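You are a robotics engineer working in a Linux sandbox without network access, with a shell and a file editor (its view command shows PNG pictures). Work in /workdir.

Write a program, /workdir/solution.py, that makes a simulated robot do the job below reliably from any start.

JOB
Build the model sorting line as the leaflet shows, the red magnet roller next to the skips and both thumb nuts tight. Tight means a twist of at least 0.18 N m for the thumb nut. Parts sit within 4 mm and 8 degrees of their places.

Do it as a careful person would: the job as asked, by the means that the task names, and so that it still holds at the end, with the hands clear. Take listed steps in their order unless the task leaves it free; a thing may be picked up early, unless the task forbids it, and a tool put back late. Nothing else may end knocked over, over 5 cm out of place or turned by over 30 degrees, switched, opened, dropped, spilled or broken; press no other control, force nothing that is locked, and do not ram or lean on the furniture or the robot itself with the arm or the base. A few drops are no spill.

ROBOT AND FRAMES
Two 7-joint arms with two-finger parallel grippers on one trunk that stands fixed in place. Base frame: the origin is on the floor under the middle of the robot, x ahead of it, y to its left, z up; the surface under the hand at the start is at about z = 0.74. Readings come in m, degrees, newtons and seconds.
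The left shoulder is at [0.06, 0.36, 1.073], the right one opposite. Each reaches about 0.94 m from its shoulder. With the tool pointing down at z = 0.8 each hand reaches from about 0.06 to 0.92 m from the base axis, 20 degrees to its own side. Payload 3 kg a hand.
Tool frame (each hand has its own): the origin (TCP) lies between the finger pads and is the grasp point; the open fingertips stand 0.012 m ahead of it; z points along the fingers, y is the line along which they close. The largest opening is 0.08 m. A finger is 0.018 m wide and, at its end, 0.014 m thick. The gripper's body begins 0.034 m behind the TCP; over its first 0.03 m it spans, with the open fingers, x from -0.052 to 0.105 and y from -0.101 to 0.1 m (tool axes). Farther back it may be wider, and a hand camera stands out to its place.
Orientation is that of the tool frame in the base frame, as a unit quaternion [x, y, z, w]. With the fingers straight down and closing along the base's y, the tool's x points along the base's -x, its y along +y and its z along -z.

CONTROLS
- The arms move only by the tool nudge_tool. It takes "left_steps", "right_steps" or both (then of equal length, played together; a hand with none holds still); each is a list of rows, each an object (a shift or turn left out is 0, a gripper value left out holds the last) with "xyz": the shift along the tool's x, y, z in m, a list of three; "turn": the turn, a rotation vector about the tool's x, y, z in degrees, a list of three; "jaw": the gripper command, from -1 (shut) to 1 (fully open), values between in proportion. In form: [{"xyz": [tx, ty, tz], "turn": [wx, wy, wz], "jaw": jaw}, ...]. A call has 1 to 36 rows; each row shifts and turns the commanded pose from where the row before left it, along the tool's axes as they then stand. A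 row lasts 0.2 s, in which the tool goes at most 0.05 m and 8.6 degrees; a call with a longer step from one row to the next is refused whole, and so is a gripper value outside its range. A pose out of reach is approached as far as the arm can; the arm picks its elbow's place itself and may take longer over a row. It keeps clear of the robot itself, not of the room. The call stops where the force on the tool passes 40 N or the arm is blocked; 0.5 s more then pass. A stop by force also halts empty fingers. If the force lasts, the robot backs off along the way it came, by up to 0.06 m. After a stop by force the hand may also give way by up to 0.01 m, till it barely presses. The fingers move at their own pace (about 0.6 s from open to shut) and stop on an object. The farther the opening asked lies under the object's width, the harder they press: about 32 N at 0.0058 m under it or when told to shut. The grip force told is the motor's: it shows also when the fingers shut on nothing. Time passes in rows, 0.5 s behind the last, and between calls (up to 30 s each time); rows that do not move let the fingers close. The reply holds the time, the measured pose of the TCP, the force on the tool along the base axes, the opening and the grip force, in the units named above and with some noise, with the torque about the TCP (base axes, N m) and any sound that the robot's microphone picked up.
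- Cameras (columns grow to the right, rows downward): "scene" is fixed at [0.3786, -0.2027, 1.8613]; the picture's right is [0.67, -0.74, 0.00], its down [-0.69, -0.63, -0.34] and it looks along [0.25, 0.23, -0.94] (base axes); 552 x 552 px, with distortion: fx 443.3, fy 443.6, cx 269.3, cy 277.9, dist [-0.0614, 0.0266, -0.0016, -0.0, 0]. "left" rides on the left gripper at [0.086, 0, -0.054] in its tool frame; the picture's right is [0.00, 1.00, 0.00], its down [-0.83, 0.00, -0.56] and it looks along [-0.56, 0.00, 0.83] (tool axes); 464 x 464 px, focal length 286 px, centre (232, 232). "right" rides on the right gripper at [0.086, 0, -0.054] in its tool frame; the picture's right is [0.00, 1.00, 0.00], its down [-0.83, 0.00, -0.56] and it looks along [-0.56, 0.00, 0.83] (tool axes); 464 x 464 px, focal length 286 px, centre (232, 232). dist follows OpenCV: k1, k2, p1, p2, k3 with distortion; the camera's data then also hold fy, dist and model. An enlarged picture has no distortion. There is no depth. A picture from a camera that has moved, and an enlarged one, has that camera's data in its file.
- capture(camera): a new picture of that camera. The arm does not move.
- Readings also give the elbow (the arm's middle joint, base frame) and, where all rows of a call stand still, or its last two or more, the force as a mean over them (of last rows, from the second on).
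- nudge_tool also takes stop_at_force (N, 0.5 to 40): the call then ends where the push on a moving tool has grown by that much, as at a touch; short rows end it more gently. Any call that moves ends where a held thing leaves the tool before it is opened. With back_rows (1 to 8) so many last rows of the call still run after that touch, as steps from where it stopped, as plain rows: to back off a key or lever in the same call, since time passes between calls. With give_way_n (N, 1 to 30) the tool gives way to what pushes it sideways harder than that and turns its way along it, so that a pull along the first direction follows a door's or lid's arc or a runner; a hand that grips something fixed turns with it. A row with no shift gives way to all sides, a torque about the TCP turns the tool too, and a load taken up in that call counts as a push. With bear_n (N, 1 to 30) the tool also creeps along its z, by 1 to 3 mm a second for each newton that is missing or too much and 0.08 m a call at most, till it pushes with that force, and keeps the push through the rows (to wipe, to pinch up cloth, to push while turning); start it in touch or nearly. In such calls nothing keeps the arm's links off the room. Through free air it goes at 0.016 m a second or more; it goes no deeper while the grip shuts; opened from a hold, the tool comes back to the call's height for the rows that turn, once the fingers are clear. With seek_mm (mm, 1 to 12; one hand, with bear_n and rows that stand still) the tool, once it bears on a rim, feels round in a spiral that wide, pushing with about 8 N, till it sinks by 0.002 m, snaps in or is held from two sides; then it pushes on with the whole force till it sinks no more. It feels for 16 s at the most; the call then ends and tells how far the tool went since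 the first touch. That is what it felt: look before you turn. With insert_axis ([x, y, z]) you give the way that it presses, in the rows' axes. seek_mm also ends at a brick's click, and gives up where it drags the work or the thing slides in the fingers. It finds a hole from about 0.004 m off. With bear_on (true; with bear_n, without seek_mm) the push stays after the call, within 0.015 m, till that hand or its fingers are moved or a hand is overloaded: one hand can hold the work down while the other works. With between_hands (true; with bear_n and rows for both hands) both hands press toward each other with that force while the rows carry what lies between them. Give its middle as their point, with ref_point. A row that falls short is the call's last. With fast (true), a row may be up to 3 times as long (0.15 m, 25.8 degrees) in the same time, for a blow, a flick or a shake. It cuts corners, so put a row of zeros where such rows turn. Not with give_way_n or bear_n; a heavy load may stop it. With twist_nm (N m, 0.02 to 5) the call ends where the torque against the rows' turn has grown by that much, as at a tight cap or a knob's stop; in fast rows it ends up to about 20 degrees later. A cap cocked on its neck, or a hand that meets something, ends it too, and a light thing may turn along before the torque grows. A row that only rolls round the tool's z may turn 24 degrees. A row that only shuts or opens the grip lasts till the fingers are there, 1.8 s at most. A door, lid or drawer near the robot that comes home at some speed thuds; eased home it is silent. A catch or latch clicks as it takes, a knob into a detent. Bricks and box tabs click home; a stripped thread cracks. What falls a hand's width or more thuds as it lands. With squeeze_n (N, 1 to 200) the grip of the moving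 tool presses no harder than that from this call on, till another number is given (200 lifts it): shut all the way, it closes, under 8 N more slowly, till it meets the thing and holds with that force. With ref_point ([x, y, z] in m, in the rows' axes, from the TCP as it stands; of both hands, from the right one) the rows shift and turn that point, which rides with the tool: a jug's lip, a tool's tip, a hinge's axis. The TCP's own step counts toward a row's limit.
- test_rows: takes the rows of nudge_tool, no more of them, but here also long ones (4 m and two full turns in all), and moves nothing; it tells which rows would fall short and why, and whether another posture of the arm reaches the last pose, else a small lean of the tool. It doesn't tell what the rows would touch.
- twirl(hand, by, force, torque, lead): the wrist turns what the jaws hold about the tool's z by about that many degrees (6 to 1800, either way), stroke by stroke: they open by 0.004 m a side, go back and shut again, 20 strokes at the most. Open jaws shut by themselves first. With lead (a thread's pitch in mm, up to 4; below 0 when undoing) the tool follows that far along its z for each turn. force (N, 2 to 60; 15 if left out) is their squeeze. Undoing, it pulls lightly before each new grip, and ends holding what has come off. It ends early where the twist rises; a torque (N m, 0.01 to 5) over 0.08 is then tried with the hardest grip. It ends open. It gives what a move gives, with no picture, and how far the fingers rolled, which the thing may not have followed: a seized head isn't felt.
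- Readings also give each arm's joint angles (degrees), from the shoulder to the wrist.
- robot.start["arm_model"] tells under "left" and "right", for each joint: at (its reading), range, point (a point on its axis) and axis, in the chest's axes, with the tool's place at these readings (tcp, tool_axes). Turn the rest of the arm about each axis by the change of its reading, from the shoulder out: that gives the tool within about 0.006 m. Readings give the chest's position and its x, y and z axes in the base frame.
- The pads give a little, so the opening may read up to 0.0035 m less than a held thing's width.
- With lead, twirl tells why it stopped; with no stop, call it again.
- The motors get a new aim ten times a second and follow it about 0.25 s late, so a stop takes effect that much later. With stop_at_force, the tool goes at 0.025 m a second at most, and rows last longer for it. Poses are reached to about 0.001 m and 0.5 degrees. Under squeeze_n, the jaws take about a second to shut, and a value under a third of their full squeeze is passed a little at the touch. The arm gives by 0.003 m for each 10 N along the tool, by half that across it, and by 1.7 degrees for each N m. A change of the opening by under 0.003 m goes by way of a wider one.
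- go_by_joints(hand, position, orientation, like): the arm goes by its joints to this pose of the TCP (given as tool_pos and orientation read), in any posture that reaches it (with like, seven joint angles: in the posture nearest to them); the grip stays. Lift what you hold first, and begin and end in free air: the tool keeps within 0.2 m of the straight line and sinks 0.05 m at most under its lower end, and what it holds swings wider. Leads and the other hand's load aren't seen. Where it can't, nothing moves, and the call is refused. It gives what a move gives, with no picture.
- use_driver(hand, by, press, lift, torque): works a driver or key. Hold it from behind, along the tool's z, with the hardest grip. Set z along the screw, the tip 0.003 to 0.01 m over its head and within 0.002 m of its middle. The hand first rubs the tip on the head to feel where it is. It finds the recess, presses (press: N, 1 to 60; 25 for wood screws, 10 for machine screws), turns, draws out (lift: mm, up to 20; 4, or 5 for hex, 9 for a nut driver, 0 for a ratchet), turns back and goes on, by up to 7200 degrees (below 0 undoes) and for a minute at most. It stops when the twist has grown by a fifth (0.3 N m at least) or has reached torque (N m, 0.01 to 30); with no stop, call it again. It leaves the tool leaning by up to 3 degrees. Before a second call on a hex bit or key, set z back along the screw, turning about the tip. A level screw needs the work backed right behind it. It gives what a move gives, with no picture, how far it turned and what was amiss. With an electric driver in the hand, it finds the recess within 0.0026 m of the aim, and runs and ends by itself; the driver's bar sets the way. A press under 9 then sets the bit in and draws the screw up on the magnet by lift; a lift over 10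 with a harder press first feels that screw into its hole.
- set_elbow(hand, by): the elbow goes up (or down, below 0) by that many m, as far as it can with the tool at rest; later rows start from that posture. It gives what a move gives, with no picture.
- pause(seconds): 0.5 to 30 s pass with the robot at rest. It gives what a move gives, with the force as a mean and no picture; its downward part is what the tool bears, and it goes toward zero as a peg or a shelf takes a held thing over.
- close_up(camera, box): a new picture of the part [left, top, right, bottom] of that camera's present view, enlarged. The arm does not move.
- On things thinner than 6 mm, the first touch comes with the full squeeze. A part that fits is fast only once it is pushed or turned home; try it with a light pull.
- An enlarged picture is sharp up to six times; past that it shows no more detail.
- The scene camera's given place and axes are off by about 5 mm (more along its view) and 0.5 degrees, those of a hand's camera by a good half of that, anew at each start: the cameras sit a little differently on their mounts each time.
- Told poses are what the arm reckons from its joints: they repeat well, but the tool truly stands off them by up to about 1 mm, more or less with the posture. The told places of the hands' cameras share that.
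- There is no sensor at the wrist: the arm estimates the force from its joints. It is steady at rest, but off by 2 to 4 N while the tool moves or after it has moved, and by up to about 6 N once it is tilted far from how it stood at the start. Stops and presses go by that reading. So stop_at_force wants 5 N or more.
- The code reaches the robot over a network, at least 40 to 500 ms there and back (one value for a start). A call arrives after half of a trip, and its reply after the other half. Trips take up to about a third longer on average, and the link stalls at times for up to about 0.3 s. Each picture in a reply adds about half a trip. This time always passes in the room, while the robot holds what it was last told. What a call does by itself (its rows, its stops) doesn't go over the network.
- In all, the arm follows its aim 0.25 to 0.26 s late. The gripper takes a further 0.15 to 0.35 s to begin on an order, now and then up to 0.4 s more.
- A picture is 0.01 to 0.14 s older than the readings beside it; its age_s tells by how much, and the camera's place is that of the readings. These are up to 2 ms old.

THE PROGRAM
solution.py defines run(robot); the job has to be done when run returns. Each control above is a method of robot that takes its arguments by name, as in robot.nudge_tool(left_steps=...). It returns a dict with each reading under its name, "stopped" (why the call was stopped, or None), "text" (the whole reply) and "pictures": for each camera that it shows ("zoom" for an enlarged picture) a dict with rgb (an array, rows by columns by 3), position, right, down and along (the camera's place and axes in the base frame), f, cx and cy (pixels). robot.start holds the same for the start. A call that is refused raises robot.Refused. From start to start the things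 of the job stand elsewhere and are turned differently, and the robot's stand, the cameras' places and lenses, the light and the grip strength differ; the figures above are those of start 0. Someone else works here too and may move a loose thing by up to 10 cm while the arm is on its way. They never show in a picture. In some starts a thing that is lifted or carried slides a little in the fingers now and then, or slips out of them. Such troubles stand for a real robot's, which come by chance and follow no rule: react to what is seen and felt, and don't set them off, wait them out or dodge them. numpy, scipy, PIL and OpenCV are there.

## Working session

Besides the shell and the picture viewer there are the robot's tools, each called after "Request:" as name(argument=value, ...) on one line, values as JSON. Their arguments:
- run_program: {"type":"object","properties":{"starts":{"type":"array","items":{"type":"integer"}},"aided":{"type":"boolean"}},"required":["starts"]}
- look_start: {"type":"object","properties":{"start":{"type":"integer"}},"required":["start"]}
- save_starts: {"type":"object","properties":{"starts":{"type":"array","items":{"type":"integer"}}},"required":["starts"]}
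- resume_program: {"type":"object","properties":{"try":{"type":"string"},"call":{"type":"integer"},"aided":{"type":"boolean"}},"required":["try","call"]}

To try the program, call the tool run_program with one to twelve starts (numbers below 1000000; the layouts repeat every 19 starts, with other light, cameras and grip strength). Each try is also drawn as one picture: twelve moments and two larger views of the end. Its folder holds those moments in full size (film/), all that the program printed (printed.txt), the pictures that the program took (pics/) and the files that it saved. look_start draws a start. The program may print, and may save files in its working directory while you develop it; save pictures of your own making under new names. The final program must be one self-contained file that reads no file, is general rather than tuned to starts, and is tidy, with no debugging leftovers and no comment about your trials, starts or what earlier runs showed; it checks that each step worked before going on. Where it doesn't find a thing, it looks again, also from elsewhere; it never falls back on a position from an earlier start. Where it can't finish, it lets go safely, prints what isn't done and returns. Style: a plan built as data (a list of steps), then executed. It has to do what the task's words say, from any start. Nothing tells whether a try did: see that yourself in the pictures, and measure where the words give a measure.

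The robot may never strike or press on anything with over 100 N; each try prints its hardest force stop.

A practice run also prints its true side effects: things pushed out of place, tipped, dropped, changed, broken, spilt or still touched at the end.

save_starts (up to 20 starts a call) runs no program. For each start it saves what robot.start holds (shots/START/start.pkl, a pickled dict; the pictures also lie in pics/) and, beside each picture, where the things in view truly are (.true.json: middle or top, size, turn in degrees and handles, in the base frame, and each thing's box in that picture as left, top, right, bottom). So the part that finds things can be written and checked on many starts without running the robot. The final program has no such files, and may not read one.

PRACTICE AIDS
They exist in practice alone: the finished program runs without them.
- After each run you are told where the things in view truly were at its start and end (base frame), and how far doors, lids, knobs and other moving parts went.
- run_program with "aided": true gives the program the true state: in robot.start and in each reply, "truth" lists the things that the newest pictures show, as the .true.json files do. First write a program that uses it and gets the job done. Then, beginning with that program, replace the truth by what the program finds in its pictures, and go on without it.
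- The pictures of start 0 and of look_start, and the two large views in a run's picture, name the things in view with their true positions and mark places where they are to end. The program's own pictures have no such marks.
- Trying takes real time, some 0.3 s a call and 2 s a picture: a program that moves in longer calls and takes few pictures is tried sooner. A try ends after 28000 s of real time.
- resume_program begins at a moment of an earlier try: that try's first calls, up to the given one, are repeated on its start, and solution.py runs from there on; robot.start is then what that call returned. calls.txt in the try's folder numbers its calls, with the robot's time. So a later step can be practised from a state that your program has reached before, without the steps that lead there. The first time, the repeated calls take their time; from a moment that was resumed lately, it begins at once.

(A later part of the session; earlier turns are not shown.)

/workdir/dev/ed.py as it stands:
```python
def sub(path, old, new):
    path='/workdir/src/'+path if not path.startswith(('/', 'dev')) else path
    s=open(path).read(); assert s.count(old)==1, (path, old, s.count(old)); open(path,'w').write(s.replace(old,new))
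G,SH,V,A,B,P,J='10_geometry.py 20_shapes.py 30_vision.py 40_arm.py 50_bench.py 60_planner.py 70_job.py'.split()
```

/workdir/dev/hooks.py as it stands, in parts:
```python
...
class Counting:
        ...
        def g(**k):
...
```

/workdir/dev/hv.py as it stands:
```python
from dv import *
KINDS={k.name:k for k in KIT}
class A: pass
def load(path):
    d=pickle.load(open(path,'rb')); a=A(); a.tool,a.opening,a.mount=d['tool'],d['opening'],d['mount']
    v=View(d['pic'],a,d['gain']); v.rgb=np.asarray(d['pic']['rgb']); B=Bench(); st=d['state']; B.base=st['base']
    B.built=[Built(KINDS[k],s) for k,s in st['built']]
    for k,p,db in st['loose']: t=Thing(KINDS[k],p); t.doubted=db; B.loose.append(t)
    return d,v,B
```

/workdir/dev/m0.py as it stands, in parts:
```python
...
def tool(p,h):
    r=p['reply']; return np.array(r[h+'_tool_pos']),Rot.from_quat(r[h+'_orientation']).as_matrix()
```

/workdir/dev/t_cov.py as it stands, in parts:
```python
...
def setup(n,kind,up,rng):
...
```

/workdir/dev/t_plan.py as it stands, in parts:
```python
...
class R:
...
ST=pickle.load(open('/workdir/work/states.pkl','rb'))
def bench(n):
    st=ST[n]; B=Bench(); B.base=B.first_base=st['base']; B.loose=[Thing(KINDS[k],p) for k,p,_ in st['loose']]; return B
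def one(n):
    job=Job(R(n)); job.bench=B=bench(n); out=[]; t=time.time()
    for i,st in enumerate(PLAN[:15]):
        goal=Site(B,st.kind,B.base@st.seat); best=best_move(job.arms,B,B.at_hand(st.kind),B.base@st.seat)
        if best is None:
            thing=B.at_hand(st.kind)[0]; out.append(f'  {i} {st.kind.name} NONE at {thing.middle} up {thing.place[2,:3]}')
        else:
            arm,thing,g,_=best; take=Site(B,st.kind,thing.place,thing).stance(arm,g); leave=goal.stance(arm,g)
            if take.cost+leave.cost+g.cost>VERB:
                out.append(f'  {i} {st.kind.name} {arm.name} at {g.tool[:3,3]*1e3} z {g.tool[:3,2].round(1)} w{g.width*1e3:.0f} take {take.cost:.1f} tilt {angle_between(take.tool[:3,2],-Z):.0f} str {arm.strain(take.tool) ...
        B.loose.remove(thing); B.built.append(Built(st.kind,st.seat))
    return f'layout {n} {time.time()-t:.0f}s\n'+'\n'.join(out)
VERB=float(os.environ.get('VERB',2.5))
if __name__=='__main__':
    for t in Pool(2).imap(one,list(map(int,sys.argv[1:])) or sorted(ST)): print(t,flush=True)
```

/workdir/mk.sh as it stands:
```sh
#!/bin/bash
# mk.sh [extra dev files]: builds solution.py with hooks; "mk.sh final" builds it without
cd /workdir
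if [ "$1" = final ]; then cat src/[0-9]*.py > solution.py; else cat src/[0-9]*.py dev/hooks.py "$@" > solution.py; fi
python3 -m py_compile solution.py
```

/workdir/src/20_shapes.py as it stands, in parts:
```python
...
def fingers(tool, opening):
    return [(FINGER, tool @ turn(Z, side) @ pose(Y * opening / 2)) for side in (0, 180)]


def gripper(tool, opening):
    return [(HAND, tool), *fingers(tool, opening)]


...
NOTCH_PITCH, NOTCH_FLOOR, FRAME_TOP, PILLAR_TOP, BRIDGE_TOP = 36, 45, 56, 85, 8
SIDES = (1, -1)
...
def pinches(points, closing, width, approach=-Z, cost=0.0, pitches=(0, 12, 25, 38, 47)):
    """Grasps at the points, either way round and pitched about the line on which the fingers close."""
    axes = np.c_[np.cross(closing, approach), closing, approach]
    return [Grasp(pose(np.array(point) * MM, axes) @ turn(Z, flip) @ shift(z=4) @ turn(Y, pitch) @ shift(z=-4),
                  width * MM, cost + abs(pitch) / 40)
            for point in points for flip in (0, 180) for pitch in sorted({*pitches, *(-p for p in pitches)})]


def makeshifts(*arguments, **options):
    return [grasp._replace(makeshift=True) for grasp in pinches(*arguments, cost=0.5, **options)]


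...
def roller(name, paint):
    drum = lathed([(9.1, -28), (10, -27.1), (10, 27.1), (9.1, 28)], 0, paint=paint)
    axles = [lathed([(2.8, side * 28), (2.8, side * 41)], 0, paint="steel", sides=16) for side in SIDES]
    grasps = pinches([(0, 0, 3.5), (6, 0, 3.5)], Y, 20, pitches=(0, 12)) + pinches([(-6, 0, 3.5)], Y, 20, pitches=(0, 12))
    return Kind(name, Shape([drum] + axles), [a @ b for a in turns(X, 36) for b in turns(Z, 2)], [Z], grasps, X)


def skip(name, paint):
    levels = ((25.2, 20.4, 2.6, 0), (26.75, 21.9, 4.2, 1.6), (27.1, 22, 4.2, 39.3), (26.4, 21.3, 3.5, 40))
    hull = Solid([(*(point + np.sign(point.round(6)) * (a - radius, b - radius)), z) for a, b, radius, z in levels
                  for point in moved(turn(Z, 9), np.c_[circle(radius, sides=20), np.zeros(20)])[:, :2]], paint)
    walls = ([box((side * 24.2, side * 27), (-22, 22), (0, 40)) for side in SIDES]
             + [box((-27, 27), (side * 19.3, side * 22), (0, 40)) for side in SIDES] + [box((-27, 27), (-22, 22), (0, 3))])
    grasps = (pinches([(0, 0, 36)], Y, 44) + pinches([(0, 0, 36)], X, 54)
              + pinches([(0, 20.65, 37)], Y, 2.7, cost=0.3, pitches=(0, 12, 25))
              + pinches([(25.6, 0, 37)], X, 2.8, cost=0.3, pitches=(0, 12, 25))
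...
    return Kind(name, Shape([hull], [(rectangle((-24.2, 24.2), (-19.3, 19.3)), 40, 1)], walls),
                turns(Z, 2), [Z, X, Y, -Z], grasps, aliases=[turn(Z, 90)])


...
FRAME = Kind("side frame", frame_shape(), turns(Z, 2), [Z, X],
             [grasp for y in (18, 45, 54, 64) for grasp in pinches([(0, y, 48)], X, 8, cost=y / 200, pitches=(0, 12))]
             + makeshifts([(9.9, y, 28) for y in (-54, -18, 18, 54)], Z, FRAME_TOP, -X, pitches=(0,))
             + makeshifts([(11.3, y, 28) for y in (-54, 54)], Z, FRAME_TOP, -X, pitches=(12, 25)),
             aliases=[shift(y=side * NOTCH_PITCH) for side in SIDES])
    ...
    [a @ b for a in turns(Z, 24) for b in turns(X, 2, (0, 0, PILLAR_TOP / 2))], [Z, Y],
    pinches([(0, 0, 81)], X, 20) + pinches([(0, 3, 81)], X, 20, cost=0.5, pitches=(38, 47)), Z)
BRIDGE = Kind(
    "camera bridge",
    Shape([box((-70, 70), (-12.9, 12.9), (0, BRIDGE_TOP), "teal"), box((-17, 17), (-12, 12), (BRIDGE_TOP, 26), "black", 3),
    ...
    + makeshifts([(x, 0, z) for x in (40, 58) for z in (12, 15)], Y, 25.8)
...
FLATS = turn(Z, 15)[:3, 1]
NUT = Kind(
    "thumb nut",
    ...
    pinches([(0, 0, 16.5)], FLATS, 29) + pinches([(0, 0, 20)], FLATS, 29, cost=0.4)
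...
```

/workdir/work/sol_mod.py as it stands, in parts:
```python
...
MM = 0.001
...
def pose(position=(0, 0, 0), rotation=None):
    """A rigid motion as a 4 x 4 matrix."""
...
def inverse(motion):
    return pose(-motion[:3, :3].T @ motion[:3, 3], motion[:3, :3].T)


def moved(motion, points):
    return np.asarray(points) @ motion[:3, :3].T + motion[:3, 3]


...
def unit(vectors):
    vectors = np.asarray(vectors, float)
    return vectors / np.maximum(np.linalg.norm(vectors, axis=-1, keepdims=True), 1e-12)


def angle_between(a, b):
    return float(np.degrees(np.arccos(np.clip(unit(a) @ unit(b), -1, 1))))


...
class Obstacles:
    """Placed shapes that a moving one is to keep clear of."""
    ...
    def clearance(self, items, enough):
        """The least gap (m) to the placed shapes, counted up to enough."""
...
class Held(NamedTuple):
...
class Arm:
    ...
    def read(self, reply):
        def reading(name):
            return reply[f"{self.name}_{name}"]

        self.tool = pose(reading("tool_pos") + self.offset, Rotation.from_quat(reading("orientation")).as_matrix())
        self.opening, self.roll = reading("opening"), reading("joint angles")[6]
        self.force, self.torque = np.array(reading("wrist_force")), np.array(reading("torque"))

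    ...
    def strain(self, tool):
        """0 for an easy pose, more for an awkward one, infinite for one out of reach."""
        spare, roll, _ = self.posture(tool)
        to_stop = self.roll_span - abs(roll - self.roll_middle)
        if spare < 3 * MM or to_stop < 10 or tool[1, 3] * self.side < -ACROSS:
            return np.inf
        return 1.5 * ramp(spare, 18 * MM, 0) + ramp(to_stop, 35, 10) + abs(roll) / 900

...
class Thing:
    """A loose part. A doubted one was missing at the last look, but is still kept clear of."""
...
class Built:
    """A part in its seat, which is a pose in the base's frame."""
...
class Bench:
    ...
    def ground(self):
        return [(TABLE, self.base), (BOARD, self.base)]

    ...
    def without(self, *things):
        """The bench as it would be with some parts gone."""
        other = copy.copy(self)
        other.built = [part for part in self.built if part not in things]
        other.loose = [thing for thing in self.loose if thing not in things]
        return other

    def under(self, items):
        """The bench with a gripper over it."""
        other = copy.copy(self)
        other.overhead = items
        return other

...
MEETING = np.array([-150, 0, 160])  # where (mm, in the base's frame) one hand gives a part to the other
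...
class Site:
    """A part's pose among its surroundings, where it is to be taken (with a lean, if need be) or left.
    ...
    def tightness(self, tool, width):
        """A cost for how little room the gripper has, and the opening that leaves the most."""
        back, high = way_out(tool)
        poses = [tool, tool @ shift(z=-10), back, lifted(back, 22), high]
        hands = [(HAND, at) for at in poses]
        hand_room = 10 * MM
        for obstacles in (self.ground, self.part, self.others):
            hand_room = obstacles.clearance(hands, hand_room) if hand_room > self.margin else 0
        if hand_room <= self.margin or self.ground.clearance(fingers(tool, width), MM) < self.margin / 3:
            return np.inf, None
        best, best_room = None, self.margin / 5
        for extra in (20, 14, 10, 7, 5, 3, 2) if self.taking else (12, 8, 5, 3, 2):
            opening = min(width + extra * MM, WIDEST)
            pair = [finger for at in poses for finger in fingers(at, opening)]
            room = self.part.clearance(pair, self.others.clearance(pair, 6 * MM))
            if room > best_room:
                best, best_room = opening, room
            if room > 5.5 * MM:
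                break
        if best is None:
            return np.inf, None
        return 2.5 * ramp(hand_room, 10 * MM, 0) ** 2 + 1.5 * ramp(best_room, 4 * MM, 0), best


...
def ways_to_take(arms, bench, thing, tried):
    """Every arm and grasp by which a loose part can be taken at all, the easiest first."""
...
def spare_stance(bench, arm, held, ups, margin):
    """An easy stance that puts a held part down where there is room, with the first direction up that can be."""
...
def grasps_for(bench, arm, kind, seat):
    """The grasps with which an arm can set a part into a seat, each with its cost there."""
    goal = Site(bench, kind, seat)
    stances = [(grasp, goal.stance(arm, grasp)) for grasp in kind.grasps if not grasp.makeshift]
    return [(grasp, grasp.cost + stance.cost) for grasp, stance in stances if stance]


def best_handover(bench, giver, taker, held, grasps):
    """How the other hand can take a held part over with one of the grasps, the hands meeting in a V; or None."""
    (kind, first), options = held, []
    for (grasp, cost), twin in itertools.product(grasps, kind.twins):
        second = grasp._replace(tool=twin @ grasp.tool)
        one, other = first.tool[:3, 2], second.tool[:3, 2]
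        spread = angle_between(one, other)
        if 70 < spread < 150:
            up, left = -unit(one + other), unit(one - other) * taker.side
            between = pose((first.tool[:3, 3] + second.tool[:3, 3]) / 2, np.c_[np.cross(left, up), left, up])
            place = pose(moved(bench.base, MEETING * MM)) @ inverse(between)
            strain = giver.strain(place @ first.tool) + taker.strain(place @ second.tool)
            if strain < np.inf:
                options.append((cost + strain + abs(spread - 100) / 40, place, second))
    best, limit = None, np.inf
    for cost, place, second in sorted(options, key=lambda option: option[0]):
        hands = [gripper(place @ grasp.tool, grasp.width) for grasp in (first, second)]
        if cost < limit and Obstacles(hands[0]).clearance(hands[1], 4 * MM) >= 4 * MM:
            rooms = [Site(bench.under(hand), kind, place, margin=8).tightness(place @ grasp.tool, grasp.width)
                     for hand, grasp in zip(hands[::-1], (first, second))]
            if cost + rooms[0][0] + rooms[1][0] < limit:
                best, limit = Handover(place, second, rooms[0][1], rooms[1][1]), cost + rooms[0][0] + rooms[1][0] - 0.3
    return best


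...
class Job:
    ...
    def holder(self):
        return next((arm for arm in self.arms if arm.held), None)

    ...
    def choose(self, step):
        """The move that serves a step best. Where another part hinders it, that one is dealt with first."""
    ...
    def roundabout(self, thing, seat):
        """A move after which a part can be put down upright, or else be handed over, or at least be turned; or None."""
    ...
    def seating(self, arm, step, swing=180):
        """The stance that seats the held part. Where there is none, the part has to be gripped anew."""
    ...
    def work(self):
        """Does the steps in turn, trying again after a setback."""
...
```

```bash
cd /workdir/dev && export OMP_NUM_THREADS=1 OPENBLAS_NUM_THREADS=1 && cat > t_x.py <<'E'
from t_cov import *
rng=np.random.default_rng(3)
job,B,th,st=setup(10,FRAME,X,rng); seat=B.base@st.seat; kind=FRAME
moves=ways_to_take(job.arms,B,th,[]); b=B.without(th)
for m in moves[:6]:
    giver=m.arm; taker=job.other(giver); gs=grasps_for(b,taker,kind,seat); print(giver.name,m.grasp.tool[:3,3],m.grasp.tool[:3,0],m.cost,len(gs))
    first=m.grasp
    for (grasp,cost),twin in itertools.product(gs[::5],kind.twins):
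        second = grasp._replace(tool=twin @ grasp.tool)
        one, other = first.tool[:3, 2], second.tool[:3, 2]
        up, left = -unit(one + other), unit(one - other) * taker.side
        between = pose((first.tool[:3, 3] + second.tool[:3, 3]) / 2, np.c_[np.cross(left, up), left, up])
        place = pose(moved(b.base, MEETING * MM)) @ inverse(between)
        hands = [gripper(place @ g.tool, g.width) for g in (first, second)]
        print('  ',second.tool[:3,3],second.tool[:3,0],round(angle_between(one,other)),giver.strain(place@first.tool),taker.strain(place@second.tool),Obstacles(hands[0]).clearance(hands[1],0.03),[Site(b.under(hand), kind, place, margin=8).tightness(place @ g.tool, g.width) for hand, g in zip(hands[::-1], (first, second))])
E
python3 t_x.py | cut -c1-220 | head -50
```

```text
right [0.011 0.055 0.028] [-0.208  0.978  0.   ] 2.2693132026070124 12
   [0.    0.018 0.048] [ 0. -1.  0.] 90 0.17581826519414562 0.005850481702453894 0.0038133163658884417 [(inf, None), (inf, None)]
   [-0.    -0.018  0.048] [0. 1. 0.] 90 0.17673381128234417 0.21309033476837588 0.019918011830803606 [(inf, None), (inf, None)]
   [0.    0.053 0.048] [ 0.    -0.978 -0.208] 92 0.16281672651812923 0.004761946539126774 0.0 [(inf, None), (inf, None)]
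   [-0.    -0.053  0.048] [ 0.     0.978 -0.208] 88 0.1882803554959719 0.19198773176630882 0.003155769409003084 [(inf, None), (inf, None)]
   [0.    0.064 0.048] [ 0. -1.  0.] 90 0.17454390673888037 0.005525486501774045 0.0 [(inf, None), (inf, None)]
   [-0.    -0.064  0.048] [0. 1. 0.] 90 0.17781139090083403 0.1981911986460147 0.02399999999999991 [(inf, None), (inf, None)]
left [0.011 0.055 0.028] [ 0.208 -0.978  0.   ] 2.363226992720013 15
   [0.    0.046 0.048] [ 0.     0.978 -0.208] 88 0.1671857313780958 0.03944038835986021 0.0 [(inf, None), (inf, None)]
   [-0.    -0.046  0.048] [-0.    -0.978 -0.208] 92 0.2680909523327129 0.16594643132463643 0.03 [(inf, None), (inf, None)]
   [0.    0.054 0.048] [0. 1. 0.] 90 0.18173580916974721 0.039116998032461776 0.0 [(inf, None), (inf, None)]
   [-0.    -0.054  0.048] [-0. -1.  0.] 90 0.1790685829614109 0.16511973825127493 0.03 [(inf, None), (inf, None)]
   [0.    0.064 0.048] [0. 1. 0.] 90 0.1819497107248777 0.039555075910961114 0.0 [(inf, None), (inf, None)]
   [-0.    -0.064  0.048] [-0. -1.  0.] 90 0.17878315578230541 0.16547072043077915 0.03 [(inf, None), (inf, None)]
```

```bash
cd /workdir/dev && cat > e3.py <<'E'
from ed import *
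sub(P, "self.ground.clearance(fingers(tool, width), MM) < self.margin / 3", "self.ground.clearance(fingers(tool, width), self.margin) < self.margin / 3")
sub(SH, '''              + makeshifts([(0, 0, 4)], Y, 44, Z) + makeshifts([(0, 0, 4)], X, 54, Z))
''', '''              + makeshifts([(0, 0, 4)], Y, 44, Z) + makeshifts([(0, 0, 4)], X, 54, Z)
              + makeshifts([(22, 0, 12)], Y, 44, -X) + makeshifts([(0, 17, 12)], X, 54, -Y))
''')
sub(SH, '''pitches=(38, 47)), Z)
''', '''pitches=(38, 47))
    + makeshifts([(0, 4, 12), (0, 4, 35)], X, 20, -Y, pitches=(0, 25)), Z)
''')
sub(SH, '''    + makeshifts([(x, 0, -2) for x in (0, 40)], Y, 25.8, Z))
''', '''    + makeshifts([(x, 0, -2) for x in (0, 40)], Y, 25.8, Z)
    + makeshifts([(side * 58, 6, 4) for side in SIDES], Z, BRIDGE_TOP, -Y, pitches=(0, 25)))
''')
sub(SH, '''    + makeshifts([(0, 0, 1.5), (0, 0, -1)], FLATS, 29, Z))
''', '''    + makeshifts([(0, 0, 1.5), (0, 0, -1)], FLATS, 29, Z) + makeshifts([FLATS * 6 + Z * 8], Z, 16, -FLATS, pitches=(0,)))
''')
sub(SH, '''    grasps = pinches([(0, 0, 3.5), (6, 0, 3.5)], Y, 20, pitches=(0, 12)) + pinches([(-6, 0, 3.5)], Y, 20, pitches=(0, 12))
''', '''    grasps = (pinches([(x, 0, 3.5) for x in (0, 6, -6)], Y, 20, pitches=(0, 12))
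              + makeshifts([(x, 0, 5) for x in (0, 20, -20)], Y, 20, pitches=(0, 25, 38)))
''')
E
python3 e3.py; export OMP_NUM_THREADS=1 OPENBLAS_NUM_THREADS=1; timeout 570 python3 t_cov.py
```

```text
side frame [0. 0. 1.] D:0.6 D:0.5 D:0.3 D:0.4 D:0.4 D:0.6 D:0.3 D:0.4
side frame [1. 0. 0.] H45:1.4 H45:1.4 -@8,183,34 H45:0.6 H45:0.5 H45:1.4 H45:0.6 -@2,152,-39
black roller [0. 0. 1.] -@3,57,-47(18s) D:1.5 -@11,174,-139 D:2.6 -@13,121,168 D:4.4 D:2.2 P:0.7
yellow skip [0. 0. 1.] D:0.2 D:0.3 D:0.7 D:0.3 D:0.8 D:0.4 D:0.6 D:0.7
yellow skip [1. 0. 0.] P:2.3 H45:0.5 P:2.3 P:2.3 P:2.4 P:2.4 P:2.4 P:2.4
yellow skip [0. 1. 0.] H45:0.6 D:3.9 P:3.1 H45:0.5 H57:1.8 T:3.1@17,186,96 H58:0.5 H52:2.6
yellow skip [-0. -0. -1.] H72:1.2 H72:1.2 H71:0.6 H71:0.6 H71:0.5 H71:0.5 H71:0.6 H71:2.9
green skip [0. 0. 1.] D:0.4 D:0.4 D:0.5 D:0.6 D:0.6 D:1.2 D:0.3 D:0.7
green skip [1. 0. 0.] D:4.8 D:5.0 H51:0.6 D:4.8 D:4.7 D:4.7 D:4.8 H45:0.6
green skip [0. 1. 0.] -@13,0,123 H45:4.1 P:2.3 H45:0.6 P:2.5 H57:4.4 H45:0.9 H51:0.5
green skip [-0. -0. -1.] H67:0.9 H72:1.1 H67:0.5 H67:0.5 H67:0.6 H67:0.6 H67:0.9 H67:0.6
feed chute [0. 0. 1.] D:0.4 D:0.2 D:0.7 D:0.3 D:2.0 D:0.5 D:0.8 D:0.6
feed chute [1.  0.  0.2] T:3.8@4,162,45 H52:3.6 P:4.7 P:3.5 P:3.6 P:3.5 P:4.1 H45:3.2
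feed chute [-1.   0.   0.2] H52:3.0 H52:3.0 P:3.6 P:3.5 P:3.5 P:4.5 T:3.6@7,155,29 -@1,-71,86
feed chute [ 0.  -1.   0.2] P:4.6 P:2.7 -@8,112,-51 D:4.7 D:5.1 H60:3.1 D:2.8 D:3.3
feed chute [0.  1.  0.2] D:2.7 D:3.0 D:2.8 D:3.1 P:2.0 H45:3.7 H56:4.0 P:1.9
feed chute [ 0.   0.4 -0.9] H71:1.0 H71:1.0 H74:2.1 H71:1.0 H71:1.1 H71:1.0 H74:1.1 H71:1.0
pillar [0. 0. 1.] D:0.2 D:0.2 D:0.2 D:0.3 D:0.2 D:0.2 D:0.2 D:0.2
pillar [0. 1. 0.] D:4.0 -@5,5,27 D:4.5 H51:0.5 H45:0.5 D:4.9 H45:0.7 H45:0.6
camera bridge [0. 0. 1.] D:3.2 D:0.1 D:0.1 D:0.0 D:1.2 D:0.2 D:0.0 D:1.7
camera bridge [0. 1. 0.] H62:2.8 D:5.0 H62:2.0 -@12,-8,42 D:5.4 H45:0.6 H45:0.7 H45:0.8
camera bridge [-0. -0. -1.] H71:0.6 H71:0.6 H71:0.6 H71:3.6 H71:0.6 H71:2.3 H71:0.6 H71:0.7
thumb nut [0. 0. 1.] D:3.2 D:1.7 D:0.0 D:1.1 D:0.0 D:0.3 D:0.1 D:0.4
thumb nut [0.6 0.2 0.8] D:1.0 D:2.2 D:1.7 D:2.2 D:3.7 D:2.1 D:2.1 D:0.9
thumb nut [1.  0.3 0. ] H58:1.4 H58:0.7 D:3.5 D:5.1 H67:4.9 -@15,194,176 H67:3.6 H58:0.6
thumb nut [-0. -0. -1.] H71:0.5 H71:0.7 H70:1.1 H71:0.5 H71:0.5 H70:1.1 H71:0.5 H71:0.5
```

```bash
cd /workdir && sed -n 5,18p runs/023_start58/log.txt | cut -c1-200; sed -n 46,51p runs/023_start58/calls.txt; echo; sed -n 97,112p runs/023_start50/log.txt | cut -c1-200; sed -n 128,140p runs/023_start50/log.txt | cut -c1-200;  sed -n 327,332p runs/023_start50/calls.txt; grep -h -B1 -A4 "slipped" runs/0{1,2}[0-9]_start*/log.txt | grep -c slipped
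```

```text
[39] TAKE left side frame [178.18 291.83  14.72] grasp [ 0. 18. 48.] x [ 0. -1.  0.] z [ 0.  0. -1.] cost 0.5 cpu 18 real 127 sim 47.0
[42] examine side frame off [0.05 1.   1.43] 0.9 support 0.99
[45]   glide off [ 0.57 -0.27  0.13] [-0.15 -0.08  0.32] dF [1.3 0.  0.4] 
[48] held side frame change(tool) [-0.44  0.1   0.61  0.15 -0.3   0.03] support 0.98 opening 0.0076
[49] SETBACK the side frame slipped out of the fingers
[51] scan left 0.3s 1 pics ?side frame [178.67 289.51  18.91] tilt 3
[51] examine side frame off [-0.05  0.01  0.15] 0.1 support 0.93
[51] TAKE left side frame [122.41 292.88  15.95] grasp [ 0. 18. 48.] x [ 0. -1.  0.] z [ 0.  0. -1.] cost 0.5 cpu 20 real 170 sim 81.8
[53] examine side frame off [-0.11 -0.16  0.16] 0.3 support 0.99
[56]   glide off [0.41 0.41 0.58] [-0.26  0.   -0.09] dF [-0.4  0.5 -0.8] 
[59] held side frame change(tool) [-0.83  0.07  0.56  0.26 -0.15 -0.05] support 0.99 opening 0.0076
[61] held side frame change(tool) [-0.1  -0.01  0.09  0.   -0.06  0.  ] support 0.99 opening 0.0076
[61] base [ 0.29  0.15  0.48  0.06  0.12 -0.12] support 0.96
[63]   move 1 calls off [ 0.41 -0.14  0.48] [0.3  0.23 0.13]
46 72.7 s nudge_tool
47 74.8 s nudge_tool
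48 75.0 s capture
49 77.5 s nudge_tool
50 81.8 s nudge_tool
51 82.0 s capture

[255] TAKE right pillar [ 163.29 -351.85   26.11] grasp [ 0.  0. 81.] x [0. 1. 0.] z [ 0.  0. -1.] cost 0.2 cpu 59 real 756 sim 389.5
[259] examine pillar off [-0.54  0.25 -0.13] 0.1 support 1.0
[262]   glide off [ 0.03 -0.33  0.42] [-0.04 -0.11  0.06] dF [0.3 0.  0.7] 
[266] held pillar change(tool) [-0.67 -0.14  2.86  0.11  0.28 -0.19] support 0.99 opening 0.0189
[267]   reply nudge_tool {} | stopped in row 17 (right hand): the held thing left the tool; the commanded pose is now the measured one | right joints allow a turn about the tool's z of: [120.0, -230.0
[267] SETBACK the pillar slipped out of the fingers
[270] scan right 0.5s 2 pics +pillar [ 100.19 -132.63   27.55] tilt 0
[270] TAKE right pillar [ 163.57 -291.98   26.2 ] grasp [ 0.  0. 81.] x [0. 1. 0.] z [ 0.  0. -1.] cost 0.2 cpu 60 real 794 sim 415.8
[273] examine pillar off [-0.42 -0.41 -0.31] 0.2 support 0.95
[276]   glide off [ 0.79 -0.16 -0.78] [-0.29 -0.    0.04] dF [-1.1  0.5  0.8] 
[280] held pillar change(tool) [ 0.47 -0.13  1.33 -0.58  0.19 -0.28] support 0.98 opening 0.0191
[283] held pillar change(tool) [-0.01  0.08  0.04  0.07 -0.05  0.03] support 0.98 opening 0.0191
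[284] base [-0.18 -0.53 -0.41  0.05  0.09  0.07] support 0.9
[286]   move 1 calls off [ 0.41 -0.23 -0.11] [ 0.11 -0.24  0.31]
[287]   glide off [-0.07  0.31 -0.41] [-0.06 -0.05 -0.02] dF [ 1.8 -1.  -2.3] 
[288]   glide off [-0.31  0.19 87.69] [-0.03 -0.16 -0.16] dF [0.  1.5 2.7] stopped in row 4 
[320] TAKE right camera bridge [  64.61 -427.7   -10.23] grasp [ 0.    7.93 23.23] x [ 0.    0.68 -0.73] z [ 0.   -0.73 -0.68] cost 5.2 cpu 65 real 939 sim 491.5
[323] examine camera bridge off [ 0.1   0.03 -1.8 ] 0.2 support 0.96
[326]   glide off [-0.35 -0.1  -0.24] [-0.37  0.12 -0.33] dF [-0.5  1.4  0.9] 
[329] held camera bridge change(tool) [ 0.4  -0.02 -0.68 -0.33 -8.43 -0.13] support 0.85 opening 0.0334
[330] SETBACK the camera bridge slipped out of the fingers
[333] scan right 1.4s 2 pics +camera bridge [  90.07 -261.6    -1.98] tilt 93
[333] TAKE right camera bridge [  90.07 -261.6    -1.98] grasp [ 0.    7.93 23.23] x [ 0.    0.68 -0.73] z [ 0.   -0.73 -0.68] cost 5.2 cpu 69 real 983 sim 516.2
[336] examine camera bridge off [-0.79 -0.02 -1.65] 0.2 support 0.98
[339]   glide off [ 0.26  0.33 -0.44] [ 0.14  0.12 -0.04] dF [0.2 0.6 0. ] 
[342] held camera bridge change(tool) [ 0.62 -0.    0.79  0.1  -2.96  0.13] support 0.97 opening 0.0334
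[344] held camera bridge change(tool) [-0.17 -0.02  0.07 -0.14 -0.01 -0.05] support 0.83 opening 0.0334
[344] base [ 0.54 -1.11  0.03 -0.06 -0.16 -0.02] support 0.66
[346]   move 1 calls off [ 0.37  0.13 -0.39] [-0.02  0.15  0.04]
327 506.2 s nudge_tool
328 508.3 s nudge_tool
329 508.4 s capture
330 513.0 s nudge_tool
331 516.2 s nudge_tool
332 516.4 s capture
10
```

```bash
cd /workdir/dev && export OMP_NUM_THREADS=1 OPENBLAS_NUM_THREADS=1 && sed -i 's/B.base@st.seat)$/B.base@st.seat,[])/' t_plan.py && python3 - <<'E'
s=open('t_plan.py').read()
s=s.replace("goal=Site(B,st.kind,B.base@st.seat,[])","goal=Site(B,st.kind,B.base@st.seat)")
s=s.replace("NONE at {thing.middle} up {thing.place[2,:3]}')","NONE at {thing.middle} up {thing.place[2,:3]} roundabout {(m:=job.roundabout(thing,B.base@st.seat)) and (m.arm.name,m.grasp.tool[:3,3],m.cost)}')")
open('t_plan.py','w').write(s)
E
VERB=2.6 timeout 570 python3 t_plan.py
```

```text
layout 0 12s

layout 1 9s
  7 yellow skip right at [25.6  0.  37. ] z [ 0.  0. -1.] w3 take 2.3 tilt 6 str 0.9 o23 | leave 0.2 tilt 0 o15
  8 green skip NONE at [ 0.681 -0.135  0.769] up [ 0.013 -0.011  1.   ] roundabout ('right', array([0.001, 0.   , 0.036]), np.float64(0.5848349145394292))
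layout 2 12s
  9 feed chute right at [21.31  -2.    73.625] z [ 0.4  0.  -0.9] w56 take 3.0 tilt 25 str 1.1 o76 | leave 2.5 tilt 25 o64
layout 3 11s

layout 4 13s

layout 5 14s

layout 6 14s

layout 7 15s

layout 8 17s
  7 yellow skip NONE at [ 0.659 -0.266  0.768] up [0.006 0.002 1.   ] roundabout ('right', array([0.   , 0.   , 0.036]), np.float64(0.2599855971686962))
  8 green skip right at [ 1.69  20.65  36.625] z [-0.4  0.  -0.9] w3 take 0.6 tilt 25 str 0.0 o23 | leave 1.1 tilt 25 o15
layout 9 14s
  9 feed chute right at [ 0.     0.31  78.625] z [-0.   0.4 -0.9] w50 take 3.9 tilt 26 str 0.8 o70 | leave 0.7 tilt 25 o62
layout 10 13s
  9 feed chute right at [21.31  -2.    73.625] z [ 0.4  0.  -0.9] w56 take 2.1 tilt 48 str 0.1 o76 | leave 1.4 tilt 25 o64
layout 11 16s
  1 side frame left at [ 0. 45. 48.] z [ 0.  0. -1.] w8 take 2.5 tilt 6 str 1.6 o28 | leave 0.2 tilt 0 o20
  12 camera bridge right at [ 2.463  0.    21.152] z [-0.6  0.  -0.8] w24 take 1.1 tilt 36 str 0.2 o44 | leave 1.3 tilt 38 o36
layout 12 8s
  12 camera bridge right at [ 0.     7.463 23.652] z [ 0.  -0.6 -0.8] w34 take 2.2 tilt 51 str 0.1 o54 | leave 1.7 tilt 38 o46
layout 13 15s

layout 14 13s

layout 15 8s

layout 16 9s
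  9 feed chute right at [ 0.     0.31  78.625] z [-0.   0.4 -0.9] w50 take 2.0 tilt 25 str 0.8 o55 | leave 0.7 tilt 25 o62
layout 17 17s
  12 camera bridge right at [-1.69   0.    21.625] z [ 0.4  0.  -0.9] w24 take 1.9 tilt 26 str 0.2 o44 | leave 0.6 tilt 25 o36
layout 18 20s
  7 yellow skip NONE at [ 0.68  -0.36   0.768] up [0.002 0.01  1.   ] roundabout None
```

```bash
cd /workdir/dev && export OMP_NUM_THREADS=1 OPENBLAS_NUM_THREADS=1 && cat > t_job.py <<'E'
"""offline dry run of the job's choices"""
from hv import *
from t_plan import R, bench, ST
import time, io
from multiprocessing import Pool
VERB=float(os.environ.get('VERB',3))
class Dry(Job):
    def look_closer(s,t): pass
    def take_stock(s,k): pass
    def take(s,m):
        s.tried.append(m.grasp); s.bench.loose.remove(m.thing); m.arm.held=Held(m.thing.kind,m.grasp)
        if m.cost>VERB or s.setbacks or m.thing.kind is not s.todo[0].kind: s.out.append(f'  take {m.arm.name} {m.thing.kind.name} {moved(inverse(s.bench.base),m.thing.middle)[:2]*1e3} g{m.grasp.tool[:3,3]*1e3} z{m.grasp.tool[:3,2].round(1)} {m.cost:.1f}')
    def put_down(s,arm,upright=False):
        kind=arm.held.kind; st=spare_stance(s.bench,arm,arm.held,[Z] if upright else kind.rests,1)
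        if st: s.bench.loose.append(Thing(kind,st.place)); arm.held=None; s.out.append(f'  put {moved(inverse(s.bench.base),st.place[:3,3])[:2]*1e3} {st.cost:.1f}')
        return st is not None
    def hand_over(s,g,seat):
        t=s.other(g); p=best_handover(s.bench,g,t,g.held,grasps_for(s.bench,t,g.held.kind,seat))
        if p: t.held=Held(g.held.kind,p.grasp); g.held=None; s.out.append('  handover')
        return p is not None
    def fit(s,step):
        if s.holder() is None: s.take(s.choose(step))
        arm=s.holder(); s.seating(arm,step); arm.held=None; s.bench.built.append(Built(step.kind,step.seat))
    def tighten(s,step): pass
def dry(job):
    job.out=[]
    S.print=lambda *a: job.out.append('   '+' '.join(map(str,a)))
    try: job.work()
    except Impasse as e: job.out.append(f'  IMPASSE {e}')
    return job.out
def one(n):
    job=Dry(R(n)); job.bench=bench(n); t=time.time(); out=dry(job)
    return f'layout {n} {time.time()-t:.0f}s'+''.join('\n'+o for o in out)
if __name__=='__main__':
    for t in Pool(2).imap(one,list(map(int,sys.argv[1:])) or sorted(ST)): print(t,flush=True)
E
timeout 570 python3 t_job.py 1 2 8 9 10 11 12 18
```

```text
layout 1 15s
   Setback: the feed chute was in the way
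  take left feed chute [   2.54  -219.144] g[ 0.  2. 79.] z[ 0.  0. -1.] 1.3
layout 2 22s
  take right pillar [ 164.343 -292.768] g[ 0.  0. 81.] z[ 0.  0. -1.] 0.0
  put [-150.  120.] 0.1
   Setback: the pillar was in the way
  take right feed chute [ 256.148 -308.593] g[21.31  -2.    73.625] z[ 0.4  0.  -0.9] 5.0
layout 8 20s
   Setback: the feed chute was in the way
  take left feed chute [   5.567 -199.413] g[ 0.  2. 79.] z[ 0.  0. -1.] 0.2
layout 9 14s
  take right feed chute [ 253.232 -295.4  ] g[ 0.     0.31  78.625] z[-0.   0.4 -0.9] 5.3
layout 10 18s
  take right feed chute [-146.135 -264.406] g[21.31  -2.    73.625] z[ 0.4  0.  -0.9] 5.6
layout 11 16s
  take right camera bridge [ 214.122 -435.324] g[ 2.463  0.    21.152] z[-0.6  0.  -0.8] 3.4
layout 12 11s
  take right camera bridge [  63.545 -427.656] g[ 0.     7.463 23.652] z[ 0.  -0.6 -0.8] 5.1
layout 18 22s
  take right pillar [ 166.335 -292.7  ] g[ 0.  0. 81.] z[ 0.  0. -1.] 0.0
  put [-150. -120.] 0.0
   Setback: the pillar was in the way
  take right yellow skip [  81.02  -292.776] g[25.6  0.  37. ] z[ 0.  0. -1.] 1.1
```

```bash
cd /workdir && ./mk.sh
```

```text
(no output)
```

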